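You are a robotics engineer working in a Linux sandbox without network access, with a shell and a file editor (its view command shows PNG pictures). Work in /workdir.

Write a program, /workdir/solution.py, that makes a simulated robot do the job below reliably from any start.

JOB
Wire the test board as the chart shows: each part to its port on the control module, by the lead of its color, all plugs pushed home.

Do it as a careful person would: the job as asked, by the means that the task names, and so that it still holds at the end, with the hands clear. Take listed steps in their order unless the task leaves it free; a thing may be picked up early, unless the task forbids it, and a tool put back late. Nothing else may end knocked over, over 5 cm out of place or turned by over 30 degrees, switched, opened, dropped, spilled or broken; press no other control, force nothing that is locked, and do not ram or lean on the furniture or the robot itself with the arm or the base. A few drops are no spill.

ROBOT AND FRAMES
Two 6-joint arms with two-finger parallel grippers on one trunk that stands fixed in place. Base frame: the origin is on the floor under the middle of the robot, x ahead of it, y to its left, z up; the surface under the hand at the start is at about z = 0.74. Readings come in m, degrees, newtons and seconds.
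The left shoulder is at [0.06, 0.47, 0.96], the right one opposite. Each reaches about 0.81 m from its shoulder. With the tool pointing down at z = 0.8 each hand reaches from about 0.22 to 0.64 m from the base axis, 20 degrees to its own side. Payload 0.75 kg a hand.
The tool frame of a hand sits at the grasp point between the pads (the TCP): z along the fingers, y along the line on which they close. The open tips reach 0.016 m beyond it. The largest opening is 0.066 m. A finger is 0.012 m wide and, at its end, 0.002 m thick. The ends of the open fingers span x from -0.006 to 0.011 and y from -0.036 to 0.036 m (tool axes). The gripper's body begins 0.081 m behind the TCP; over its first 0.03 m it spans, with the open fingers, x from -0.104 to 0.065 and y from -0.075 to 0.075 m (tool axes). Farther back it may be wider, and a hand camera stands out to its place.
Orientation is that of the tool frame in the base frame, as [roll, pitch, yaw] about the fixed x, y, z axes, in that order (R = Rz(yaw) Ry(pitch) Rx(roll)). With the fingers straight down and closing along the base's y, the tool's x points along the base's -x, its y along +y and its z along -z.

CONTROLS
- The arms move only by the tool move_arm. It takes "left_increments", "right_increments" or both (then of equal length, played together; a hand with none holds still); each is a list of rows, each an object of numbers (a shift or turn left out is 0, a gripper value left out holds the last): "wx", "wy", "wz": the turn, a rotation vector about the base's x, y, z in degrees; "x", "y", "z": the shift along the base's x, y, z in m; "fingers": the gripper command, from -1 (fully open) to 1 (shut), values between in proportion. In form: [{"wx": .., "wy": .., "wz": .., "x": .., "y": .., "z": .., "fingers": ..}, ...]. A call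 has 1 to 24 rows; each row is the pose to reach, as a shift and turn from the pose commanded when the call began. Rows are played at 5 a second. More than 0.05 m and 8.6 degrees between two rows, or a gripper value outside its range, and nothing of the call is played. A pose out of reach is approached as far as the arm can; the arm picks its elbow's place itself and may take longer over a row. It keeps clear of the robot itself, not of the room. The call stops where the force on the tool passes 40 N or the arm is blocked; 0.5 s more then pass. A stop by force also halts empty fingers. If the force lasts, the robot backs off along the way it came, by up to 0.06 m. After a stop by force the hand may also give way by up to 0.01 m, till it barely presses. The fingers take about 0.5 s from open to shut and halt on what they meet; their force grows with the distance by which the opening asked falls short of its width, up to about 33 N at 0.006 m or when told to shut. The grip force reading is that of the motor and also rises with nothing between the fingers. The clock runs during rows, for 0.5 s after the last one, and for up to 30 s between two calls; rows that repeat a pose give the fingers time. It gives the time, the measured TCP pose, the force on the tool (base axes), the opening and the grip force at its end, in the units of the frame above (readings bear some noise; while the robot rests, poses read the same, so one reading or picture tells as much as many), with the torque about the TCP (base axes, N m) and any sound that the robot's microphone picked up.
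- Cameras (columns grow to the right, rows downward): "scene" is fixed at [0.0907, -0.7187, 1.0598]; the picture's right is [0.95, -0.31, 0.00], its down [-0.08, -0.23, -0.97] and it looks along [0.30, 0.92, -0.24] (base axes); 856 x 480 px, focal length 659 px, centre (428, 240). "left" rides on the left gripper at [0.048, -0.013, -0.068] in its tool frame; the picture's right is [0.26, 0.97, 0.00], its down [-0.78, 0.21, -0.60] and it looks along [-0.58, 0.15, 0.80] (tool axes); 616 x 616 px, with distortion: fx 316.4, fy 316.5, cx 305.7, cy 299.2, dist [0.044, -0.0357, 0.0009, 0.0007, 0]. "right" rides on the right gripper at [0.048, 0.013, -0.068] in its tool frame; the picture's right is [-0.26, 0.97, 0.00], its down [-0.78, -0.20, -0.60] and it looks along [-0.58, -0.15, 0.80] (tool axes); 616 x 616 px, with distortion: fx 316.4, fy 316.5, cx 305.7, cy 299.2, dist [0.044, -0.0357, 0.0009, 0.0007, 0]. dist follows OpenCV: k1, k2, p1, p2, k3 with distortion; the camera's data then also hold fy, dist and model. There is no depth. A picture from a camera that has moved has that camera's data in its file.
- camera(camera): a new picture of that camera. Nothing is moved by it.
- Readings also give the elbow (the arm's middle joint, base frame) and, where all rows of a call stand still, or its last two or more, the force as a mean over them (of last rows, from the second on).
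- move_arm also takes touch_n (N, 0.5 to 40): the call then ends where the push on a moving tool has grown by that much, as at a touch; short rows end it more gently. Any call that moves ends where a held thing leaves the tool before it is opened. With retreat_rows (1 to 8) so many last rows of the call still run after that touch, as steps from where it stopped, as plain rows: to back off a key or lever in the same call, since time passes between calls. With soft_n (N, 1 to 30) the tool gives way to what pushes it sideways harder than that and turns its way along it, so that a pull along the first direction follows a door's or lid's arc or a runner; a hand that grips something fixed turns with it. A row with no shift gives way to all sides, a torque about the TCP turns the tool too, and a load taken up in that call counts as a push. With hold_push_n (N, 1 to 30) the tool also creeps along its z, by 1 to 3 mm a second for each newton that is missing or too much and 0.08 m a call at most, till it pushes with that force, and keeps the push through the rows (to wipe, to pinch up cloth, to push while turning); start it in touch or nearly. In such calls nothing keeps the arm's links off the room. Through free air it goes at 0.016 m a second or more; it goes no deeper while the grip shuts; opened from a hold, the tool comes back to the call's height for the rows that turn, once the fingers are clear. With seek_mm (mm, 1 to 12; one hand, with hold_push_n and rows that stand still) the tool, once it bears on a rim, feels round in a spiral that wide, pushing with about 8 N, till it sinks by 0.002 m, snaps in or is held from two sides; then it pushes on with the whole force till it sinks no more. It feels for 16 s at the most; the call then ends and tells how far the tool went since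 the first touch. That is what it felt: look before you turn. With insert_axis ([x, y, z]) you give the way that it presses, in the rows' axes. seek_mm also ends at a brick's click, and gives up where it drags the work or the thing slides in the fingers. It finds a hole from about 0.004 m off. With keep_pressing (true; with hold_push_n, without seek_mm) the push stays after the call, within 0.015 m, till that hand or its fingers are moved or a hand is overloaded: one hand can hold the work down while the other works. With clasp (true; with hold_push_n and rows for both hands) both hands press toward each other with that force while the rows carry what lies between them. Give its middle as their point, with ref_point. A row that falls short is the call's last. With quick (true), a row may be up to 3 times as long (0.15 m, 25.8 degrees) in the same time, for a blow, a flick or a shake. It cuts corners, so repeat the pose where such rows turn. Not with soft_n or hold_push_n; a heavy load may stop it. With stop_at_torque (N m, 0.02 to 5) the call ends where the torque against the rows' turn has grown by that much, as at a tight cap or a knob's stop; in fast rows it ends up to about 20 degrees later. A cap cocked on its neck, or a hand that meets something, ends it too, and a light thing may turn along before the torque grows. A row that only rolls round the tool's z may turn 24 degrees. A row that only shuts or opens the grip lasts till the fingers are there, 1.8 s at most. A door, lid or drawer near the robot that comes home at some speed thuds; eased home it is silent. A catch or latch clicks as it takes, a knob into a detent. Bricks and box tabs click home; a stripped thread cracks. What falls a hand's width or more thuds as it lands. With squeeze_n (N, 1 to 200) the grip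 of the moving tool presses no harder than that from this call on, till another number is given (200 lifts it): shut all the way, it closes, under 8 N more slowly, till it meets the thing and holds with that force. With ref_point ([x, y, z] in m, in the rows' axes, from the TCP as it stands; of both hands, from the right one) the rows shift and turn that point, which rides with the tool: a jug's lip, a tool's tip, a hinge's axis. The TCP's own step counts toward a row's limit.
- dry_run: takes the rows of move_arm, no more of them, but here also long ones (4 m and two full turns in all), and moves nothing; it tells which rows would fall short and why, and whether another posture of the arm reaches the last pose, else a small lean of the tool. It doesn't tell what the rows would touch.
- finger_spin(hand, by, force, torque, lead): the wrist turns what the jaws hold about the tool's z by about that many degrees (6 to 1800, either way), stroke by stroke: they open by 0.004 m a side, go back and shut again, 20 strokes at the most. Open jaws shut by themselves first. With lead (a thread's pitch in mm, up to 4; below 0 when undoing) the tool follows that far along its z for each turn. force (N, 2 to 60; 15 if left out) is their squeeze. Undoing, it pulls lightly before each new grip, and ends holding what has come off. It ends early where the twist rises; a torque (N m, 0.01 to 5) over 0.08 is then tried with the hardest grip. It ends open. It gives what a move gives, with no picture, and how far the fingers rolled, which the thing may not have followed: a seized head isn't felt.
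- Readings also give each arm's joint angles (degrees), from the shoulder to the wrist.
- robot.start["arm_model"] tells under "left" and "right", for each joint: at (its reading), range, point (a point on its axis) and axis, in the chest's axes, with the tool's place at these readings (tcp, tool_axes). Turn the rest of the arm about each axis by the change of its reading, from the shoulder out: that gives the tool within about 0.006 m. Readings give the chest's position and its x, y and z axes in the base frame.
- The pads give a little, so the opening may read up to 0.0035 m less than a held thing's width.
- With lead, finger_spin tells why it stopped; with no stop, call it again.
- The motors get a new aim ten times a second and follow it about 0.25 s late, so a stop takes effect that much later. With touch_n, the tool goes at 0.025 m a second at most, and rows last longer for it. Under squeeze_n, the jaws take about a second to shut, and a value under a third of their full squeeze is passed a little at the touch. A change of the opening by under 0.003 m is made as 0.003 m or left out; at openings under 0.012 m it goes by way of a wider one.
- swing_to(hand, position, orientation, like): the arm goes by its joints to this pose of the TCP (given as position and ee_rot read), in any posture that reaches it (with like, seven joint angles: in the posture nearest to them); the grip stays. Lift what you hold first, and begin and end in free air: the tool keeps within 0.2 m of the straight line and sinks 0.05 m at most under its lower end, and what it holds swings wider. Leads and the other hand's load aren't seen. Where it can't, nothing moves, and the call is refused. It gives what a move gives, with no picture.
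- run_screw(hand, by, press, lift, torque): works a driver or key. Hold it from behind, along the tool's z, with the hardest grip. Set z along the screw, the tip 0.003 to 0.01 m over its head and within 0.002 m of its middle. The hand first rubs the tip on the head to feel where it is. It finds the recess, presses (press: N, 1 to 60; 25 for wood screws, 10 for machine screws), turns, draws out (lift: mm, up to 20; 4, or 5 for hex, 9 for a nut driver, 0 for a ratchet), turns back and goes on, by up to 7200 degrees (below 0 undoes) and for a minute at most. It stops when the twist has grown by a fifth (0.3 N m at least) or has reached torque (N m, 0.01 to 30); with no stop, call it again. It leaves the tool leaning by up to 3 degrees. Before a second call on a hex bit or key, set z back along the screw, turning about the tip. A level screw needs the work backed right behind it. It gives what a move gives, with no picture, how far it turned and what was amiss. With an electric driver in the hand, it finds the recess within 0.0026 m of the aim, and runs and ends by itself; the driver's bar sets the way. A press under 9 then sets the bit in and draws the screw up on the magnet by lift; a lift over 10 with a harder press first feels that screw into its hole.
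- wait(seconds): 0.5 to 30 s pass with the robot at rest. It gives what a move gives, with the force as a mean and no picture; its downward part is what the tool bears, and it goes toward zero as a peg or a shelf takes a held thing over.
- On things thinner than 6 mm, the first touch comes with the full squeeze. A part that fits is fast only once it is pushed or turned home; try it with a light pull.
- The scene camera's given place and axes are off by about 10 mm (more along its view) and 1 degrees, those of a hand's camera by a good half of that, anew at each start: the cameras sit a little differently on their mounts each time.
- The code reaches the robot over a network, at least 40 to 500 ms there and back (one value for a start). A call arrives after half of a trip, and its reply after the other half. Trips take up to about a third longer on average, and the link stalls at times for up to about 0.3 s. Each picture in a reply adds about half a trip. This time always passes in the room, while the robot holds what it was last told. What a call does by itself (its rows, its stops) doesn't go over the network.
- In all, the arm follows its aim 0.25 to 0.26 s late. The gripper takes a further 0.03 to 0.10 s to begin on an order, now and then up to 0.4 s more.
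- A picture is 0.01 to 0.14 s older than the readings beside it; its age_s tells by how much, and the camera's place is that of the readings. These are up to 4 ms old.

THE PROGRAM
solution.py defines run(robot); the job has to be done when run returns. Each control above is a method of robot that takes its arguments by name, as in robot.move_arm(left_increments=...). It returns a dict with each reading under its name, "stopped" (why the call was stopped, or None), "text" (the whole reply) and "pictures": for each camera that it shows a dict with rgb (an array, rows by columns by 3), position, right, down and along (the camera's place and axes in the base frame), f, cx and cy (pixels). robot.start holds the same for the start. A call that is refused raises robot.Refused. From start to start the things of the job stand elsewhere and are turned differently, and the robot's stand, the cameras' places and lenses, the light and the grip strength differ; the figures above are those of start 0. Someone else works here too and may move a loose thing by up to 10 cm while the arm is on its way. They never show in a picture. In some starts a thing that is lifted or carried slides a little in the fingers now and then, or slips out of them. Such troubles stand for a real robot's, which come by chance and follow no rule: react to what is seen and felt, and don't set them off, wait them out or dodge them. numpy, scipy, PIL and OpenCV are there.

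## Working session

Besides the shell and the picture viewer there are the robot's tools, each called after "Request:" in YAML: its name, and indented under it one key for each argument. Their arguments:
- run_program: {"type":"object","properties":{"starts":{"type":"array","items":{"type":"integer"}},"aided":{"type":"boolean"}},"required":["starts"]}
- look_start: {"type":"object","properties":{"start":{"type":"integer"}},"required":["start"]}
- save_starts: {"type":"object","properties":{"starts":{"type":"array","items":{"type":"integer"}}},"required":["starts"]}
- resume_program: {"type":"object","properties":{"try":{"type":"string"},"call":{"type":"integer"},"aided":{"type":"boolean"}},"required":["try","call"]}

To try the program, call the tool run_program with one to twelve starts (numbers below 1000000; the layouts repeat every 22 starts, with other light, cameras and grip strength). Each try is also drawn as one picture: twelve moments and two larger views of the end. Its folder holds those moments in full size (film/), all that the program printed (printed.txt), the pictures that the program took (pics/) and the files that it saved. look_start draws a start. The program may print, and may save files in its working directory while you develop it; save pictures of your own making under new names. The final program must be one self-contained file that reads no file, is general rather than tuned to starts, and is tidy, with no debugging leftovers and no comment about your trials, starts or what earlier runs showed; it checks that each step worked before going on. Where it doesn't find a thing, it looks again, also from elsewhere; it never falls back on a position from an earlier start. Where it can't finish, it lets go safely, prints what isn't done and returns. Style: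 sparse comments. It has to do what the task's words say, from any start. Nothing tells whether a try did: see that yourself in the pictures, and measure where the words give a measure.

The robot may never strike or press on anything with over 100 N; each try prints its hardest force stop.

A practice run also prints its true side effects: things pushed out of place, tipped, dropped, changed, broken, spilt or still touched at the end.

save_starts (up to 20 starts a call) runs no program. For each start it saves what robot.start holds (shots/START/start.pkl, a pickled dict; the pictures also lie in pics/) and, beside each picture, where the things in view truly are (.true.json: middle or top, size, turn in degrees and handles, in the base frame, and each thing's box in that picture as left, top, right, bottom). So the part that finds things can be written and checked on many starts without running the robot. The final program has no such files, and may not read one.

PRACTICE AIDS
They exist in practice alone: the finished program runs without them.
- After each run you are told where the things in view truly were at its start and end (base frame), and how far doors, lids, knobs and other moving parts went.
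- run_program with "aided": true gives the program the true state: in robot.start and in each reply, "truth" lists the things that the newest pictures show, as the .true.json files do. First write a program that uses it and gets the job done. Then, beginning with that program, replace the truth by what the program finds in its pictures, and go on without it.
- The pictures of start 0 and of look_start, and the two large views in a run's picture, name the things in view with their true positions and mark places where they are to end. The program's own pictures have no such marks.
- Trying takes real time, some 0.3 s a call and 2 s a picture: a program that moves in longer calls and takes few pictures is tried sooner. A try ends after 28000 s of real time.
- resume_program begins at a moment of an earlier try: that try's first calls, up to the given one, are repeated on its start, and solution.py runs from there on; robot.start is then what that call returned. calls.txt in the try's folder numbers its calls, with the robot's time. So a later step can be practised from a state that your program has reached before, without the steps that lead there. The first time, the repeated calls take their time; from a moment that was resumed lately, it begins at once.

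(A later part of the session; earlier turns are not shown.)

```bash
cd /workdir && sed -n 1,420p solution.py
```

```text
import contextlib
import copy
import itertools

import cv2
import numpy as np
from scipy.ndimage import gaussian_filter1d, map_coordinates
from scipy.spatial.transform import Rotation

MM = 0.001
DEG = np.pi / 180
TABLE = 0.74


# ---------------------------------------------------------------- poses

def pose(R=np.eye(3), p=(0, 0, 0)):
    T = np.eye(4)
    T[:3, :3], T[:3, 3] = R, p
    return T


def shift(x=0.0, y=0.0, z=0.0):
    return pose(p=(x, y, z))


def turn(axis, angle):
    i, j = {"x": (1, 2), "y": (2, 0), "z": (0, 1)}[axis]
    T = np.eye(4)
    T[i, i] = T[j, j] = np.cos(angle)
    T[j, i], T[i, j] = np.sin(angle), -np.sin(angle)
    return T


def twist(v):
    return pose(Rotation.from_rotvec(v[:3]).as_matrix(), v[3:])


def untwist(T):
    return np.r_[Rotation.from_matrix(T[:3, :3]).as_rotvec(), T[:3, 3]]


def inv(T):
    return pose(T[:3, :3].T, -T[:3, :3].T @ T[:3, 3])


def apply(T, X):
    return np.asarray(X, float) @ T[:3, :3].T + T[:3, 3]


def gap(A, B):
    """Turn and shift from pose B to pose A, in the axes that both are given in."""
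    return np.r_[Rotation.from_matrix(A[:3, :3] @ B[:3, :3].T).as_rotvec(), A[:3, 3] - B[:3, 3]]


def moved(T, v):
    return pose(Rotation.from_rotvec(v[:3]).as_matrix() @ T[:3, :3], T[:3, 3] + v[3:])


def heading(T):
    return np.arctan2(T[1, 0], T[0, 0])


def wrap(a):
    return (a + np.pi) % (2 * np.pi) - np.pi


def norm(v):
    return float(np.linalg.norm(v))


def flat(x, y, z, yaw):
    return shift(x, y, z) @ turn("z", yaw)


def tilted(tilt):
    """The tool pointing down and leaning forward, its camera behind it."""
    return turn("y", np.pi - tilt)


def stance(x, y, z, yaw, tilt):
    return flat(x, y, z, yaw * DEG) @ tilted(tilt * DEG)


def about(point, T):
    return pose(p=point) @ T @ pose(p=-np.asarray(point))


# ---------------------------------------------------------------- arm kinematics

SHOULDER = {"left": np.array([0.06, 0.47, 0.96]), "right": np.array([0.06, -0.47, 0.96])}
UPPER, FORE, HAND = 0.3059, 0.3, 0.2


def forward(side, q):
    return (pose(p=SHOULDER[side]) @ turn("z", q[0]) @ turn("y", q[1]) @ shift(z=UPPER)
            @ turn("y", q[2] - np.pi / 2) @ shift(FORE) @ turn("x", q[3]) @ turn("y", q[4])
            @ turn("x", q[5]) @ shift(HAND) @ turn("y", np.pi / 2))


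def inverse(side, T):
    d = T[:3, 3] - HAND * T[:3, 2] - SHOULDER[side]
    reach = np.clip(norm(d), 0.05, UPPER + FORE - 1e-5)
    lean = np.arctan2(np.hypot(d[0], d[1]), d[2]) - np.arccos(
        (UPPER ** 2 + reach ** 2 - FORE ** 2) / (2 * UPPER * reach))
    bend = np.arccos((reach ** 2 - UPPER ** 2 - FORE ** 2) / (2 * UPPER * FORE))
    yaw = np.arctan2(d[1], d[0])
    M = inv(turn("z", yaw) @ turn("y", lean + bend - np.pi / 2)) @ T @ turn("y", -np.pi / 2)
    roll, pitch = np.arctan2(M[1, 0], -M[2, 0]), np.arccos(np.clip(M[0, 0], -1, 1))
    N = inv(turn("x", roll) @ turn("y", pitch)) @ M
    return np.array([yaw, lean, bend, roll, pitch, np.arctan2(N[2, 1], N[1, 1])])


def jacobian(side, q):
    T = forward(side, q)
    return np.array([gap(forward(side, q + 1e-5 * e), T) / 1e-5 for e in np.eye(6)]).T


# ---------------------------------------------------------------- pictures and edge fitting

class View:
    """One picture. T is the camera's pose in the room, as well as it is known."""

    def __init__(self, picture, gains=(1, 1, 1)):
        self.rgb = picture["rgb"].astype(np.float32) * np.float32(gains)
        self.size = np.array(self.rgb.shape[1::-1])
        self.focal = np.array([picture["f"], picture.get("fy", picture["f"])])
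        self.centre = np.array([picture["cx"], picture["cy"]])
        self.dist = np.array(picture.get("dist", np.zeros(5)), float)
        axes = np.array([picture["right"], picture["down"], picture["along"]]).T
        self.T = pose(Rotation.from_matrix(axes).as_matrix(), picture["position"])
        self.blocked = np.zeros(self.rgb.shape[:2], np.uint8)

    def pixels(self, X):
        """Pixels of points given in the camera's frame."""
        n = np.clip(X[..., :2] / np.maximum(X[..., 2:], 1e-3), -1.25, 1.25)
        x, y = n[..., 0], n[..., 1]
        k1, k2, p1, p2 = self.dist[:4]
        r = x * x + y * y
        gain = 1 + k1 * r + k2 * r * r
        n = np.stack([x * gain + 2 * p1 * x * y + p2 * (r + 2 * x * x),
                      y * gain + p1 * (r + 2 * y * y) + 2 * p2 * x * y], -1)
        return n * self.focal + self.centre

    def rays(self, pixels):
        K = np.array([[self.focal[0], 0, self.centre[0]], [0, self.focal[1], self.centre[1]], [0, 0, 1]])
        n = cv2.undistortPoints(np.array(pixels, float).reshape(-1, 1, 2), K, self.dist).reshape(-1, 2)
        return np.c_[n, np.ones(len(n))]

    def on_level(self, pixels, z):
        d = self.rays(pixels) @ self.T[:3, :3].T
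        return self.T[:3, 3] + d * ((z - self.T[2, 3]) / np.minimum(d[:, 2:], -1e-3))

    def sees(self, pixels, margin=4):
        inside = np.all((pixels > margin) & (pixels < self.size - 1 - margin), -1)
        return inside & (nearest(self.blocked, pixels) == 0)

    def hull(self, X, grow=0):
        """Mask of the convex body with these corners (camera frame)."""
        mask = np.zeros(self.rgb.shape[:2], np.uint8)
        outline = cv2.convexHull(np.round(self.pixels(X)).astype(np.int32))
        cv2.fillConvexPoly(mask, outline, 1)
        if grow:
            cv2.polylines(mask, [outline], True, 1, 2 * grow)
        return mask


def disc(radius):
    return cv2.getStructuringElement(cv2.MORPH_ELLIPSE, (2 * radius + 1, 2 * radius + 1))


def nearest(image, pixels):
    u = np.clip(np.round(pixels[..., 0]).astype(int), 0, image.shape[1] - 1)
    v = np.clip(np.round(pixels[..., 1]).astype(int), 0, image.shape[0] - 1)
    return image[v, u]


def sample(images, layer, pixels):
    layer = np.broadcast_to(layer[:, None], pixels.shape[:2])
    return map_coordinates(images, [layer, pixels[..., 1], pixels[..., 0]], order=1, mode="nearest")


def edge(a, b, bright, trim=1.0, step=1.5, swell=0.0, weight=1.0, group=0, layer=0):
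    """Points on an edge from a to b (mm), as rows: place, direction, way to the bright side, and the rest.

    `swell` is the radius of a rounded edge, `layer` the image in which it shows.
    """
    a, b = np.array(a, float), np.array(b, float)
    along = (b - a) / norm(b - a)
    length = norm(b - a) - 2 * trim
    return [np.r_[(a + along * (trim + s)) * MM, along, bright, swell * MM, weight, group, layer]
            for s in np.linspace(0, length, max(2, int(length / step) + 1))]


def project_edges(view, edges, T):
    """Pixels and unit normals (toward the bright side) of model edges, and which are in view."""
    X = apply(T, edges[:, :3])
    u = view.pixels(X)
    along = view.pixels(X + 1e-4 * edges[:, 3:6] @ T[:3, :3].T) - u
    n = along[:, ::-1] * [-1, 1] / (np.linalg.norm(along, axis=1, keepdims=True) + 1e-12)
    bright = view.pixels(X + 1e-4 * edges[:, 6:9] @ T[:3, :3].T) - u
    n *= np.where((bright * n).sum(1) < 0, -1, 1)[:, None]
    u = u - n * (edges[:, 9] * view.focal[0] / np.linalg.norm(X, axis=1)
                 * (1 + ((X[:, :2] * n).sum(1) / X[:, 2]) ** 2) ** 0.5
                 * np.linalg.norm(X, axis=1) / X[:, 2])[:, None]
    return u, n, (X[:, 2] > 0.02) & view.sees(u)


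def find_edges(images, layer, u, n, radius, contrast):
    """Offset of the steepest rise along each normal, and whether it is a clear one.

    `images` holds one or more sets of layers; the set that rises most counts.
    """
    s = np.arange(-radius - 2.5, radius + 2.51, 0.5)
    line = u[:, None] + n[:, None] * s[:, None]
    side = (n[:, ::-1] * [-1, 1])[:, None]
    profiles = [sum(sample(each, layer, line + k * side) for k in (-1, 0, 1)) / 3 for each in images]
    rise = 2 * gaussian_filter1d(profiles, 1.6, axis=2, order=1, mode="nearest").max(0)[:, 4:-4]
    s, rows = s[4:-4], np.arange(len(u))
    peak = np.zeros(rise.shape, bool)
    peak[:, 1:-1] = (rise[:, 1:-1] >= rise[:, :-2]) & (rise[:, 1:-1] >= rise[:, 2:])
    j = np.clip((rise * peak * np.exp(-0.7 * (s / radius) ** 2)).argmax(1), 1, len(s) - 2)
    a, b, c = rise[rows, j - 1], rise[rows, j], rise[rows, j + 1]
    offset = s[j] + 0.25 * np.clip((a - c) / np.minimum(a - 2 * b + c, -1e-9), -2, 2)
    return offset, peak[rows, j] & (b > contrast)


def slopes(view, images, blur=1.5):
    return np.array([[np.dstack(np.gradient(cv2.GaussianBlur(image, (0, 0), blur))[::-1]) for image in each]
                     for each in images]) * (view.blocked == 0)[..., None]


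def edge_score(slope, edges, u, n, cap):
    """How well the edges, at each of several sets of pixels u, lie on rises of the picture."""
    x = np.clip(np.round(u[..., 0]).astype(int), 0, slope.shape[3] - 1)
    y = np.clip(np.round(u[..., 1]).astype(int), 0, slope.shape[2] - 1)
    return np.clip((slope[:, edges[:, 12].astype(int), y, x] * n).sum(-1).max(0), -cap, cap) @ edges[:, 10]


def slide_edges(view, slope, edges, T, radius, cap):
    """The pose, turned about the camera, at which the model's edges lie best on the picture's."""
    u, n, seen = project_edges(view, edges, T)
    if seen.sum() < 5:
        return T
    steps = np.arange(-radius, radius + 1, 1 if radius < 12 else 2)
    shifts = np.array(list(itertools.product(steps, steps)), float)
    score = edge_score(slope, edges[seen], u[seen] + shifts[:, None], n[seen], cap)
    best = shifts[(score * (1 - 0.15 * (shifts ** 2).sum(1) / radius ** 2)).argmax()]
    middle = u[seen].mean(0)
    a, b = (r / norm(r) for r in view.rays([middle, middle + best]))
    return twist(np.r_[np.cross(a, b), 0, 0, 0]) @ T


class Fit:
    """Pose T of an edge model in the camera's frame, fitted to a picture.

    The prior pose holds to within `spread` (turns about `pivot` and shifts, in the model's axes).
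    """

    def __init__(self, view, images, model, prior, spread, radii, contrast, start=None, pivot=(0, 0, 0)):
        self.T = prior if start is None else start
        self.share, self.count, self.info = 0.0, 0, np.zeros((6, 6))
        self.edges, self.good = np.zeros((0, 13)), np.zeros(0, bool)
        to_pivot = self.to_pivot = pose(p=pivot)
        stiffness = np.diag(1 / np.asarray(spread, float) ** 2)
        for radius in radii:
            edges = model(self.T)
            u, n, seen = project_edges(view, edges, self.T)
            if seen.sum() < 6:
                self.share, self.count = 0.0, 0
                return
            edges, u, n = edges[seen], u[seen], n[seen]
            offset, clear = find_edges(images, edges[:, 12], u, n, radius, contrast)
            frame = self.T @ to_pivot
            X = edges[:, :3] - pivot
            base = view.pixels(apply(frame, X))
            J = np.array([((view.pixels(apply(frame @ twist(1e-6 * e), X)) - base) * n).sum(1)
                          for e in np.eye(6)]).T / 1e-6
            away = untwist(inv(prior @ to_pivot) @ frame)
            step = np.zeros(6)
            scale = max(0.5, radius / 4)
            for k in (3, 2, 1.5, 1, 1, 1):
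                error = offset - J @ step
                weight = clear * edges[:, 10] / (1 + (error / (k * scale)) ** 2) ** 2 / (2 * scale) ** 2
                self.info = J.T @ (J * weight[:, None])
                step = np.linalg.solve(self.info + stiffness, J.T @ (weight * offset) - stiffness @ away)
            self.T = frame @ twist(step) @ inv(to_pivot)
            self.edges, self.good = edges, clear & (np.abs(offset - J @ step) < 1.0)
            self.count = int(self.good.sum())
            self.share = float(np.average(self.good, weights=edges[:, 10]))

    def share_of(self, group):
        """How many of a group's points were found, and how many are in view."""
        mine = self.edges[:, 11] == group
        return int(self.good[mine].sum()), int(mine.sum())


# ---------------------------------------------------------------- the fingers

def finger_edges(opening):
    g, rows = opening / MM / 2, []
    for s in (1, -1):
        rows += edge([-0.3, s * (g + 0.15), 16], [-10.75, s * (g + 2.9), -14], [0, -s, 0], 3)
        rows += edge([-0.3, s * (g + 0.15), 16], [9.5, s * (g + 0.15), 16], [0, -s, 1], 1.4, 0.8)
        rows += edge([9.5, s * (g + 1.8), 16], [14.7, s * (g + 12.1), -9], [1, 0, 1], 3)
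    return np.array(rows)


def finger_bodies(opening):
    g = opening / MM / 2
    return [np.array([[-0.3, s * g, 16], [9.5, s * g, 16], [9.5, s * (g + 2), 16], [-22, s * (g + 5.5), -46],
                      [22, s * (g + 4), -42], [-22, s * (g + 30), -46], [21.5, s * (g + 26), -42]]) * MM
            for s in (1, -1)]


def find_mount(view, nominal, opening):
    """Where the tool truly is in the camera's frame, from the outline of the fingers."""
    image = 60 * np.log(view.rgb.mean(2) + 60)[None, None]
    edges = finger_edges(opening)
    across, along = np.arange(-15, 15.1) * MM, np.arange(-34, 34.1, 2) * MM
    shifts = np.array(list(itertools.product(across, across, along)))
    u = view.pixels(apply(nominal, edges[:, :3])[None] + shifts[:, None])
    score, fits = edge_score(slopes(view, image, 3), edges, u, project_edges(view, edges, nominal)[1], 6), []
    for _ in range(6):
        best = shifts[score.argmax()]
        score[np.linalg.norm(shifts - best, axis=1) < 4 * MM] = -np.inf
        fits.append(Fit(view, image, lambda T: edges, nominal, [0.4 * DEG] * 3 + [6 * MM] * 3, (8, 5, 3, 2), 2,
                        pose(p=best) @ nominal, inv(nominal)[:3, 3]))
    return max(fits, key=lambda fit: fit.count)


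# ---------------------------------------------------------------- the board
# Its frame: origin in the mouth of port 3, x into the sockets, y to the left. Sizes in mm.

SOCKETS = {"heater": 225, "inlet valve": 145, "port 1": 80, "port 2": 40, "port 3": 0, "port 4": -40,
           "port 5": -80, "door switch": -145, "wash motor": -210, "sensor": -275}
SOCKET_HEIGHT = 38 * MM
PLATE_TOP, PLATE_FRONT, PLATE_ENDS = -26.4, -32.5, (-308, 258)
POST, MODULE = 15.1, 104.3
BOARD_BODIES = np.array([[[0, -MODULE, PLATE_TOP], [70, MODULE, 31]]]
                        + [[[0, y - POST, PLATE_TOP], [27, y + POST, 14]]
                           for y in SOCKETS.values() if abs(y) > MODULE]) * MM
FRAMES, LABELS, OUTLINES, PLATE = 10, 11, 12, 13


def board_edges():
    rows = []

    def rectangle(y, w, h, way, trim, step, group):
        for s in (1, -1):
            rows.extend(edge([0, y - w, s * h], [0, y + w, s * h], [0, 0, s * way], trim, step, group=group))
            rows.extend(edge([0, y + s * w, -h], [0, y + s * w, h], [0, s * way, 0], trim, step, group=group))

    for i, y in enumerate(SOCKETS.values()):
        rectangle(y, 6.7, 3.6, 1, 1.2, 1.2, i)
        if abs(y) < MODULE:
            rectangle(y, 13.78, 11.08, -1, 3, 2, FRAMES)
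            continue
        rows += edge([0, y - POST, PLATE_TOP], [0, y + POST, PLATE_TOP], [0, 0, 1], 3, 3, 0, 0.5, OUTLINES)
        for s, x in ((1, -25.9), (-1, -2.7)):
            rows += edge([0.5, y + s * POST, PLATE_TOP], [0.5, y + s * POST, 14], [0, -s, 0], 3, 3, 0, 0.5, OUTLINES)
            rows += edge([-2.7, y + s * 28, PLATE_TOP], [-25.9, y + s * 28, PLATE_TOP], [0, -s, 0], 2, 3, group=LABELS)
            rows += edge([x, y - 28, PLATE_TOP], [x, y + 28, PLATE_TOP], [s, 0, 0], 3, 4, group=LABELS)
    rows += edge([0, -MODULE, PLATE_TOP], [0, MODULE, PLATE_TOP], [0, 0, -1], 4, 4, 0, 0.5, OUTLINES)
    rows += edge([PLATE_FRONT, PLATE_ENDS[0], -37.5], [PLATE_FRONT, PLATE_ENDS[1], -37.5], [0, 0, 1], 8, 4, 0, 0.3, PLATE)
    return np.array(rows)


BOARD_EDGES = board_edges()


def behind(eye, X, boxes, slack=0.8 * MM):
    """Which points are hidden from the eye by one of the boxes."""
    hidden = np.zeros(len(X), bool)
    d = eye - X + 1e-12
    for low, high in boxes:
        a, b = (low + slack - X) / d, (high - slack - X) / d
        enter, leave = np.minimum(a, b).max(1), np.maximum(a, b).min(1)
        hidden |= (leave > np.maximum(enter, 0)) & (enter < 1)
    return hidden


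def board_model(taken=()):
    boxes = list(BOARD_BODIES)
    boxes += [np.array([[-34, SOCKETS[s] - 11, -10], [1, SOCKETS[s] + 11, 10]]) * MM for s in taken]

    def model(T):
        eye, E = inv(T)[:3, 3], BOARD_EDGES
        to_eye = eye - E[:, :3]
        distance = np.linalg.norm(to_eye, axis=1)
        upright = (E[:, 11] == OUTLINES) & (np.abs(E[:, 5]) > 0.5)
        keep = ~(upright & ((to_eye * E[:, 6:9]).sum(1) < 0.003))
        keep &= distance < max(0.22, 1.6 * distance.min())
        return E[keep & ~behind(eye, E[:, :3], boxes)]
    return model


def board_image(view):
    return 60 * np.log(view.rgb[..., 1:].mean(2) + 60)[None, None]


def find_slots(view):
    """Pixels of dark, solid spots of a slot's size with white all round."""
    grey = cv2.GaussianBlur(view.rgb.max(2), (0, 0), 0.8)
    ground = cv2.morphologyEx(grey, cv2.MORPH_CLOSE, disc(14))
    count, labels, stats, centres = cv2.connectedComponentsWithStats(
        ((grey < 0.5 * ground) & (view.blocked == 0)).astype(np.uint8))
    corners = np.array([[0, -6.4, -3], [0, 6.4, -3], [0, 6.4, 3], [0, -6.4, 3]]) * MM
    spots = []
    for i in range(1, count):
        x, y, w, h, area = stats[i]
        if area < 15 or min(x, y) < 5:
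            continue
        place = view.on_level([centres[i]], TABLE + SOCKET_HEIGHT)[0]
        expected = cv2.contourArea(np.float32(view.pixels(apply(inv(view.T), place + corners))))
        if norm(place - view.T[:3, 3]) > 0.45 or not 0.35 * expected < area < 2.2 * expected:
            continue
        window = np.s_[y - 5:y + h + 5, x - 5:x + w + 5]
        spot = (labels[window] == i).astype(np.uint8)
        ring = view.rgb[window][cv2.dilate(spot, disc(4)) > cv2.dilate(spot, disc(2))]
```

```bash
cd /workdir && sed -n 420,810p solution.py
```

```text
        ring = view.rgb[window][cv2.dilate(spot, disc(4)) > cv2.dilate(spot, disc(2))]
        solid = area > 0.95 * cv2.contourArea(cv2.convexHull(cv2.findNonZero(spot)))
        if solid and np.percentile(ring[:, 2], 15) > 0.4 * nearest(ground, centres[i]):
            spots.append(centres[i])
    return np.array(spots).reshape(-1, 2)


def match_slots(view, spots, T, pairs, pivot, spread):
    """Extend two pairs of slot and spot along the row. Gives the pairs and the pose that they imply."""
    X = np.array([[0, y * MM, 0] for y in SOCKETS.values()]) - pivot
    frame = T @ pose(p=pivot)
    u = view.pixels(apply(frame, X))
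    J = np.stack([view.pixels(apply(frame @ twist(1e-6 * e), X)) - u for e in np.eye(6)], -1) / 1e-6
    for tolerance in (9, 9, 7, 5, 4):
        k, i = np.array(pairs).T
        A = J[k].reshape(-1, 6)
        v = np.linalg.solve(A.T @ A + np.diag(spread ** -2.0), A.T @ (spots[i] - u[k]).ravel())
        miss = np.linalg.norm((u + J @ v)[:, None] - spots, axis=2)
        pairs = tuple((k, miss[k].argmin()) for k in np.flatnonzero(miss.min(1) < tolerance)) or pairs
    return pairs, frame @ twist(v) @ pose(p=-pivot)


def search_board(view, tcp):
    """The board's fit in a picture, without knowing where it stands; None if it isn't seen."""
    spots = find_slots(view)
    if len(spots) < 4:
        return None
    level = TABLE + SOCKET_HEIGHT
    places = view.on_level(spots, level) @ [1, 1j, 0]
    slots = 1j * np.array(list(SOCKETS.values())) * MM
    spread = np.array([4 * DEG, 4 * DEG, 10 * DEG, 0.05, 0.05, 0.012])
    guesses = {}
    for (i, j), k in itertools.product(itertools.permutations(range(len(spots)), 2), range(len(slots) - 1)):
        scale = (places[i] - places[j]) / (slots[k] - slots[k + 1])
        if 0.7 < abs(scale) < 1.4 and abs(np.angle(scale)) < 35 * DEG:
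            origin = places[i] - scale / abs(scale) * slots[k]
            prior = inv(view.T) @ flat(origin.real, origin.imag, level, np.angle(scale))
            pivot = apply(inv(prior), tcp)
            pairs, start = match_slots(view, spots, prior, ((k, i), (k + 1, j)), pivot, spread)
            guesses[pairs] = prior, start, pivot
    image, fits = board_image(view), []
    for pairs in sorted(guesses, key=len, reverse=True)[:5]:
        prior, start, pivot = guesses[pairs]
        if len(pairs) >= 4 and any(abs(slots[k]) > MODULE * MM for k, _ in pairs):
            fits.append(Fit(view, image, board_model(), prior, spread, (6, 4, 3, 2, 2), 1.0, start, pivot))
    return max((f for f in fits if f.share > 0.6 and f.count > 200), key=lambda f: f.count * f.share, default=None)

# ---------------------------------------------------------------- plugs
# A plug's frame: origin in the middle of its front face, x along its nose, z up. Sizes in mm.

BODY = np.array([[-28.0, -9, -8], [0, 9, 8]])
NOSE = np.array([[0.0, -6.3, -3.15], [10, 6.3, 3.15]])
BOOT_END, BOOT_RADII, ROUNDING = -36.0, (4.1, 3.0), 1.2
MIDDLE = np.array([-14, 0, 0]) * MM
COLOURED, DARK, WHITE = 0, 1, 2
POSTURES = ((8, 0, 0), (9, 90, 0), (14, 0, 0), (13, 0, 15), (13, 0, -15), (14, 90, 0), (22, 0, 0), (19, 0, 30),
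            (19, 0, -30), (14, 90, 15), (14, 90, -15), (13, 30, 0), (13, -30, 0), (13, 60, 0), (13, -60, 0))
CONTRASTS = {"red": (0.54, -1, 0.46), "green": (-0.65, 1, -0.3), "blue": (-0.5, 0, 0.8), "yellow": (0, 0.68, -0.8)}
SEEMS_NEARER = {"blue": 1.4, "white": 0.7, "yellow": 0.3}  # Against the dark fingers, these colours look larger.


def outline(eye, box, rounding, layer):
    """The edges of a rounded box that are its outline from the eye."""
    box = box + [[rounding], [-rounding]]
    facing = np.array([eye < box[0], eye > box[1]])
    rows = []
    for axis, s, t in itertools.product(range(3), (0, 1), (0, 1)):
        j, k = (axis + 1) % 3, (axis + 2) % 3
        if facing[s, j] != facing[t, k]:
            ends = box.copy()
            ends[:, j], ends[:, k] = box[s, j], box[t, k]
            rows += edge(*ends, box.mean(0) - ends.mean(0), 0.8, 1.2, rounding, 1, layer, layer)
    return rows


def plug_edges(T):
    eye = inv(T)[:3, 3] / MM
    rows = outline(eye, BODY, ROUNDING, COLOURED) + outline(eye, NOSE, 0.8, WHITE)
    toward = np.arctan2(eye[2], eye[1])
    spokes = [np.array([0, np.cos(toward + a), np.sin(toward + a)]) for a in np.arange(-90, 91, 22.5) * DEG]
    for s in (spokes[0], spokes[-1]):
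        rows += edge([BODY[0, 0], 0, 0] + BOOT_RADII[0] * s, [BOOT_END, 0, 0] + BOOT_RADII[1] * s, -s,
                     0.8, 1.0, 0, 1, DARK, DARK)
    if eye[0] < BODY[0, 0]:
        rows += [np.r_[([BODY[0, 0], 0, 0] + BOOT_RADII[0] * s) * MM, np.cross(s, [1, 0, 0]), -s, 0, 1, DARK, DARK]
                 for s in spokes[1:-1]]
    E = np.array(rows)
    hidden = behind(eye * MM, E[:, :3], [BODY * MM]) & (E[:, 12] != COLOURED)
    tail = np.array([[BOOT_END - 12, -4.5, -4.5], [BODY[0, 0], 4.5, 4.5]])
    hidden |= behind(eye * MM, E[:, :3], [tail * MM, NOSE * MM]) & (E[:, 12] == COLOURED)
    return E[~hidden]


def colourfulness(rgb, colour):
    """About 1 on plastic of that colour; 0 or less on wood, black and the other colours."""
    r, g, b = np.moveaxis(np.log(np.maximum(rgb, 0) + 12), -1, 0)
    red, blue = r - g, b - g
    if colour == "red":
        return (red + 0.7 * blue) / 0.9
    if colour == "green":
        return (-red - 0.35 * blue - 0.6 * np.maximum(blue, 0) - 0.5 * np.maximum(-blue - 0.7, 0)) / 0.7
    if colour == "blue":
        return (blue - 0.5 * red) / 0.75
    if colour == "yellow":
        return (-blue - 0.25 - 1.2 * np.maximum(np.abs(red - 0.18) - 0.1, 0)) / 0.9
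    return 0.8 * (b - 4.8) + 2 * (0.3 - np.hypot(red, blue))


def plug_images(view, colour):
    """Images in which the body, the boot and the nose stand out. A white body may also be lighter or darker."""
    if colour == "white":
        bodies = [0.9 * view.rgb.min(2) - 0.4 * view.rgb.max(2), 0.25 * view.rgb.mean(2), -0.25 * view.rgb.mean(2)]
    else:
        bodies = [view.rgb @ np.float32(CONTRASTS[colour])]
    return np.array([[body, -0.5 * view.rgb.max(2), 0.5 * view.rgb.min(2)] for body in bodies])


def corners(box):
    return np.array(list(itertools.product(*np.array(box).T)))


def is_plug(fit):
    """Whether the body's outline was found, and a boot or a nose with it."""
    found, seen = np.array([fit.share_of(layer) for layer in (COLOURED, DARK, WHITE)]).T
    return bool(seen[0] > 45 and found[0] > 0.6 * seen[0] and found[1:].sum() > max(6, 0.45 * seen[1:].sum()))


def merit(fit):
    return fit.count * (fit.share - 0.3)


def lying(place, yaw, roll=0.0, pitch=0.0):
    return flat(*place, yaw) @ turn("y", pitch) @ turn("x", roll) @ pose(p=-MIDDLE)


def plug_at(view, images, slope, place, headings, radius, roll, pitch, give):
    """Fit of a plug that lies with its middle near a place, with one of these headings."""
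    best, to_camera = [], inv(view.T)
    scale = view.focal[0] / apply(to_camera, place)[2]
    steps = np.linspace(-radius, radius, 2 * min(10, int(radius * scale / 1.5) + 1) + 1) * scale
    shifts = np.array(list(itertools.product(steps, steps)))
    middle = view.pixels(apply(to_camera, place))
    for yaw in headings:
        T = to_camera @ lying(place, yaw, roll, pitch)
        edges = plug_edges(T)
        u, n, _ = project_edges(view, edges, T)
        score = edge_score(slope, edges, u + shifts[:, None], n, 4)
        best.append((score.max(), yaw, shifts[score.argmax()]))
    _, yaw, offset = max(best, key=lambda b: b[0])
    prior = to_camera @ lying(view.on_level([middle + offset], place[2])[0], yaw, roll, pitch)
    reach = float(np.clip(2 * MM * scale, 2.5, 8))
    spread = np.array([2 * give * DEG, 2 * give * DEG, 10 * DEG, 5 * MM, 5 * MM, min(5, 2.5 * give) * MM])
    spread = spread[[0, 2, 1, 3, 5, 4]] if abs(roll) > 45 * DEG else spread
    return Fit(view, images, plug_edges, prior, spread, (reach, 0.7 * reach, max(2, 0.5 * reach), 2), 1.2, None, MIDDLE)


def plug_near(view, images, slope, place, table, headings, radius):
    """The best fit near a place: flat on the table, on its side, or propped up on something."""
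    def worth(fit):
        return fit.share * min(fit.count, 60) * (1 + 0.2 * is_plug(fit)) * (1 + 0.08 * (fit in fits[:2]))

    pixel = view.pixels(apply(inv(view.T), place))
    fits = []
    for height, roll, pitch in POSTURES:
        middle = view.on_level([pixel], table + height * MM)[0]
        fits.append(plug_at(view, images, slope, middle, headings, radius, roll * DEG, pitch * DEG, 1 if height < 10 else 4))
        if len(fits) in (2, 6) and any(fit.share > 0.82 and is_plug(fit) for fit in fits):
            break
    return max(fits, key=worth)


def held_edges(T):
    """The edges of a plug in the fingers: not its nose, nor the one that the nearer finger hides."""
    E = plug_edges(T)
    hidden = (E[:, 1] * np.sign(inv(T)[1, 3]) > 0.007) & (E[:, 2] < 0) & (np.abs(E[:, 3]) > 0.5)
    return E[~hidden & (E[:, 12] != WHITE)]


def held_plug(view, colour, prior, pad):
    """Fit of the plug between the fingers, where it can slide and pitch about the pads."""
    def fit_from(T):
        return Fit(view, images, held_edges, T, [0.5 * DEG, 5 * DEG, 0.5 * DEG, 2 * MM, 0.3 * MM, 1.5 * MM],
                   (4, 3, 2, 2), 1.2, None, pad)

    view = copy.copy(view)
    view.blocked = np.zeros_like(view.blocked)
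    images = plug_images(view, colour)
    slope, fits = slopes(view, images), [fit_from(prior)]
    for pitches, reach in ((range(-12, 13, 4), 6), (range(-56, 57, 7), 14)):
        steps = np.linspace(-reach, reach, 19) * MM
        slips = np.array([[x, 0, z] for x in steps for z in steps])
        best = []
        for pitch in pitches:
            T = prior @ about(pad, turn("y", pitch * DEG))
            edges = held_edges(T)
            u = view.pixels(apply(T, edges[:, :3] + slips[:, None]))
            score = edge_score(slope, edges, u, project_edges(view, edges, T)[1], 4)
            best.append((score.max(), T @ pose(p=slips[score.argmax()])))
        fits += [fit_from(T) for _, T in sorted(best, key=lambda b: -b[0])[:3]]
        if max(fit.share for fit in fits) > 0.78:
            break
    fit = max(fits, key=lambda fit: fit.share * min(fit.count, 50))
    ray = apply(fit.T, MIDDLE)
    fit.T = pose(p=SEEMS_NEARER.get(colour, 0) * MM * ray / norm(ray)) @ fit.T
    return fit


def seated_plug(view, colour, socket):
    """Fit of a plug that sticks in a socket (camera frame); None if there is none."""
    def model(T):
        edges = plug_edges(T)
        return edges[edges[:, 12] != WHITE]

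    images = plug_images(view, colour)
    fits = [Fit(view, images, model, socket @ shift(-out * MM),
                [1 * DEG, 2 * DEG, 1.5 * DEG, 3 * MM, 0.5 * MM, 0.5 * MM], (4, 3, 2, 2), 1.2)
            for out in (0, 3, 6)]
    fit = max(fits, key=merit)
    return fit if fit.share > 0.5 and fit.count > 30 else None


class Map:
    """The bench from above, a pixel to the millimetre."""

    LOW, SIZE = np.array([0.10, -0.45]), (560, 1120)

    @classmethod
    def of(cls, view, image, z):
        X = np.dstack([*(np.indices(cls.SIZE) * MM + cls.LOW[:, None, None]), np.full(cls.SIZE, z)])
        X = apply(inv(view.T), X[::4, ::4])
        u = np.where(X[..., 2:] > 0.02, view.pixels(X), -999).astype(np.float32)
        u = cv2.warpAffine(u, np.float32([[4, 0, 0], [0, 4, 0]]), cls.SIZE[::-1], borderMode=cv2.BORDER_REPLICATE)
        return cv2.remap(image, u, None, cv2.INTER_LINEAR)

    @classmethod
    def place(cls, cell):
        return cls.LOW + np.asarray(cell) * MM

    @classmethod
    def cell(cls, place):
        return np.clip(np.round((np.asarray(place)[..., :2] - cls.LOW) / MM).astype(int), 0, np.array(cls.SIZE) - 1)


def coloured(view, colour):
    return (cv2.GaussianBlur(colourfulness(view.rgb, colour), (0, 0), 0.8) > 0.42) & (view.blocked == 0)


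def find_plugs(view, colour, table, mask):
    """Fits of the plugs that lie on the table, given the pixels of their colour."""
    plan = Map.of(view, mask.astype(np.uint8) * 255, table + 0.011) > 127
    cores = cv2.erode(plan.astype(np.uint8), disc(5))
    count, _, stats, centres = cv2.connectedComponentsWithStats(cores)
    blobs = [i for i in range(1, count) if 12 < stats[i, cv2.CC_STAT_AREA] < 1500]
    if not blobs:
        return []
    images = plug_images(view, colour)
    slope = slopes(view, images)
    fits = [plug_near(view, images, slope, np.r_[Map.place(centres[i][::-1]), table + 0.011], table,
                      np.arange(0, 360, 12) * DEG, 0.009) for i in blobs[:8]]
    return [fit for fit in fits if is_plug(fit)]


class Sighting:
    """A loose plug in one picture, with the masks of the leads around it and, last, of their plugs."""

    def __init__(self, view, T, masks, colour):
        self.view, self.T, self.plug = view, T, view.T @ T
        self.middle = apply(self.plug, MIDDLE)
        nose = view.hull(apply(T, corners(NOSE) * MM), 4) > 0
        whole = view.hull(apply(T, np.r_[corners(BODY), corners([[-48, -5, -5], [-28, 5, 5]])] * MM), 4) > 0
        self.own = masks[colour] & ~nose & (view.hull(apply(T, corners(BODY) * MM), 3) == 0)
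        self.others = [cv2.dilate(np.uint8(mask & ~(nose & (each == "white")) & ~(whole & (each == colour))), disc(1))
                       for each, mask in masks.items()]
        thick = disc(int(0.006 * view.focal[0] / T[2, 3]) + 1)
        self.others.append(np.max([cv2.morphologyEx(mask, cv2.MORPH_OPEN, thick) for mask in self.others], 0))

    def shows(self, X):
        """For points in the room: which leads show in their place, and which points can't be seen."""
        u = self.view.pixels(apply(inv(self.view.T), X))
        hidden = ~self.view.sees(u) | behind(inv(self.T)[:3, 3], apply(inv(self.plug), X), [BODY * MM], 0)
        return np.array([nearest(mask, u) > 0 for mask in self.others]), hidden

    def cable(self, table):
        """Rows of length from the boot, x, y and angle, for places on the plug's cable that are in sight."""
        plan = cv2.GaussianBlur(Map.of(self.view, np.float32(self.own), table + 0.005), (0, 0), 1)
        thin = np.uint8(plan > 0.4)
        thin = (thin > 0) & (cv2.dilate(cv2.erode(thin, disc(6)), disc(10)) == 0)
        boot = self.view.on_level([self.view.pixels(apply(self.T, [BOOT_END * MM, 0, 0]))], table + 0.005)[0]
        toll, lengths = np.where(thin, 1, 3.5).astype(np.float32), np.full(Map.SIZE, 1e4, np.float32)
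        lengths[tuple(Map.cell(boot))] = 0
        for _ in range(220):
            lengths = np.min([lengths, cv2.erode(lengths, disc(1)) + toll, cv2.erode(lengths, None) + 1.41 * toll], 0)
        cells, lengths, rows = np.argwhere(thin), lengths[thin], []
        for length in range(15, 220, 5):
            ring = np.abs(lengths - length) < 1.5
            if ring.any():
                apart = np.linalg.norm(cells - cells[ring][plan[thin][ring].argmax()], axis=1)
                spread = np.cov(np.c_[cells, lengths][apart < 9].T, bias=True)
                (across, along), ways = np.linalg.eigh(spread[:2, :2])
                way = ways[:, 1] * np.copysign(1, ways[:, 1] @ spread[2, :2])
                if along > max(9, 3 * across):
                    rows.append((length * MM, *Map.place(cells[apart < 4].mean(0)), np.arctan2(way[1], way[0])))
        return rows

    def bend(self, table, anchor=None):
        """How far the plug is turned from the line that runs to it from the anchor, or else from its cable."""
        places = [row[1:3] for row in self.cable(table) if row[0] < 0.16] + ([] if anchor is None else [anchor[:2]])
        x, y = (apply(self.plug, [BOOT_END * MM, 0, 0])[:2] - np.reshape(places, (-1, 2))).T
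        return heading(self.plug) - np.unwrap(np.r_[heading(self.plug), np.arctan2(y, x)])[-1]


def crowding(sightings, plug, X):
    """How much of other leads may lie at these points (plug's frame), going by all the pictures of the plug.

    Beside the plug the pictures tell little of a lead's height, and most lie low.
    """
    middle = sightings[-1].middle
    shown, possible = False, True
    for each in sightings:
        same_height = each.view.on_level([each.view.pixels(apply(each.T, MIDDLE))], middle[2])[0]
        leads, hidden = each.shows(apply(plug, X) + same_height - middle)
        shown, possible = shown | (leads & ~hidden), possible & (leads | hidden)
    weights = np.select([np.abs(X[:, 1]) < 0.006, X[:, 2] < -0.001], [3, 1.5], 0.25)
    met = shown & possible
    return float(weights @ met.any(0) + 1.5 * np.sum(met[-1] & (X[:, 2] < 0.008)))

# ---------------------------------------------------------------- the chart
# It leans behind the board. Its rows are in the order of the parts, each with a drawn lead and a port's number.

COLOURS = ("green", "blue", "white", "red", "yellow")  # The order of work: as a rule, from the board outward.
PARTS = [name for name, y in SOCKETS.items() if abs(y) > MODULE]
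CHART = shift(0.138, 0, -SOCKET_HEIGHT) @ turn("y", 30 * DEG)
NUMERALS = """
..#### .####. .####. ..###. #####.
###### ###### ###### ..###. ####..
..#### ##..## ...### .####. ###...
..#### ...### ...### .####. #####.
..#### ...##. ...### .#.##. .#.###
..#### ..##.. ...### ##.### ....##
..#### .##... ##..## ###### ##..##
..#### #####. ###### ###### ######
..#### ###### .####. ...##. .####.
"""


def chart_image(view, board):
    """The chart's plane from the front, a pixel to the millimetre, and where the camera sees it."""
    up, left = np.mgrid[290:-30:-1, 120:-380:-1] * MM
    u = view.pixels(apply(board @ CHART, np.dstack([0 * up, left, up])))
    return cv2.remap(view.rgb, np.float32(u), None, cv2.INTER_LINEAR), view.sees(u)


def read_numeral(ink, slant):
    """The numeral that a blot of ink is most like, and how much so."""
    shapes = np.reshape([c == "#" for c in NUMERALS if c in "#."], (9, 5, 6))
    rows, columns = np.nonzero(ink.repeat(3, 0).repeat(3, 1))
    blot = np.histogram2d(rows, columns - slant * rows, (9, 6))[0]
    likeness = [np.corrcoef(blot.ravel(), shapes[:, k].ravel())[0, 1] for k in range(5)]
    return int(np.argmax(likeness)) + 1, max(likeness)


def read_chart(view, board):
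    """The part and the port for each colour, given the board's pose in the camera's frame; None if it is unclear."""
    rgb, seen = chart_image(view, board)
    grey = cv2.GaussianBlur(rgb.max(2), (0, 0), 0.6)
    ink = (grey < 0.62 * cv2.morphologyEx(grey, cv2.MORPH_CLOSE, disc(9))) | ~seen
    _, labels, stats, centres = cv2.connectedComponentsWithStats(np.uint8(ink))
    blots = [i for i, (_, _, width, height, _) in enumerate(stats) if 19 < height < 40 and 5 < width < 28]
    beside = {}
    for colour in CONTRASTS:
        squares = cv2.erode(np.uint8((colourfulness(rgb, colour) > 0.42) & seen), disc(4))
        for square in cv2.connectedComponentsWithStats(squares)[3][1:]:
            beside.update({i: colour for i in blots if np.all(np.abs(centres[i] - square - [43, -2]) < [15, 15])})
    if sorted(beside.values()) != sorted(CONTRASTS):
        return None
    line = np.polyfit(*centres[list(beside)].T[::-1], 1)
    column = sorted((i for i in blots if abs(np.polyval(line, centres[i, 1]) - centres[i, 0]) < 6), key=lambda i: centres[i, 1])
    for first in range(len(column) - 4):
        rows = column[first:first + 5]
        if set(beside) < set(rows) and np.ptp(np.diff(centres[rows, 1])) < 12:
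            numbers, likeness = zip(*(read_numeral(labels == i, line[0]) for i in rows))
            if len(set(numbers)) == 5 and min(likeness) > 0.6:
                wiring = {beside.get(i, "white"): (part, f"port {n}") for i, part, n in zip(rows, PARTS, numbers)}
                return {colour: wiring[colour] for colour in COLOURS}
    return None

# ---------------------------------------------------------------- one arm

DEAD_BAND = np.array([0.1, 0.85, 0.35, 0.15, 0.2, 0.15]) * DEG
DROOP = np.array([0, 2.3, 1.5, 3, 3, 0]) * DEG
STIFFNESS = np.array([78, 290, 250, 52, 120, 6])
```

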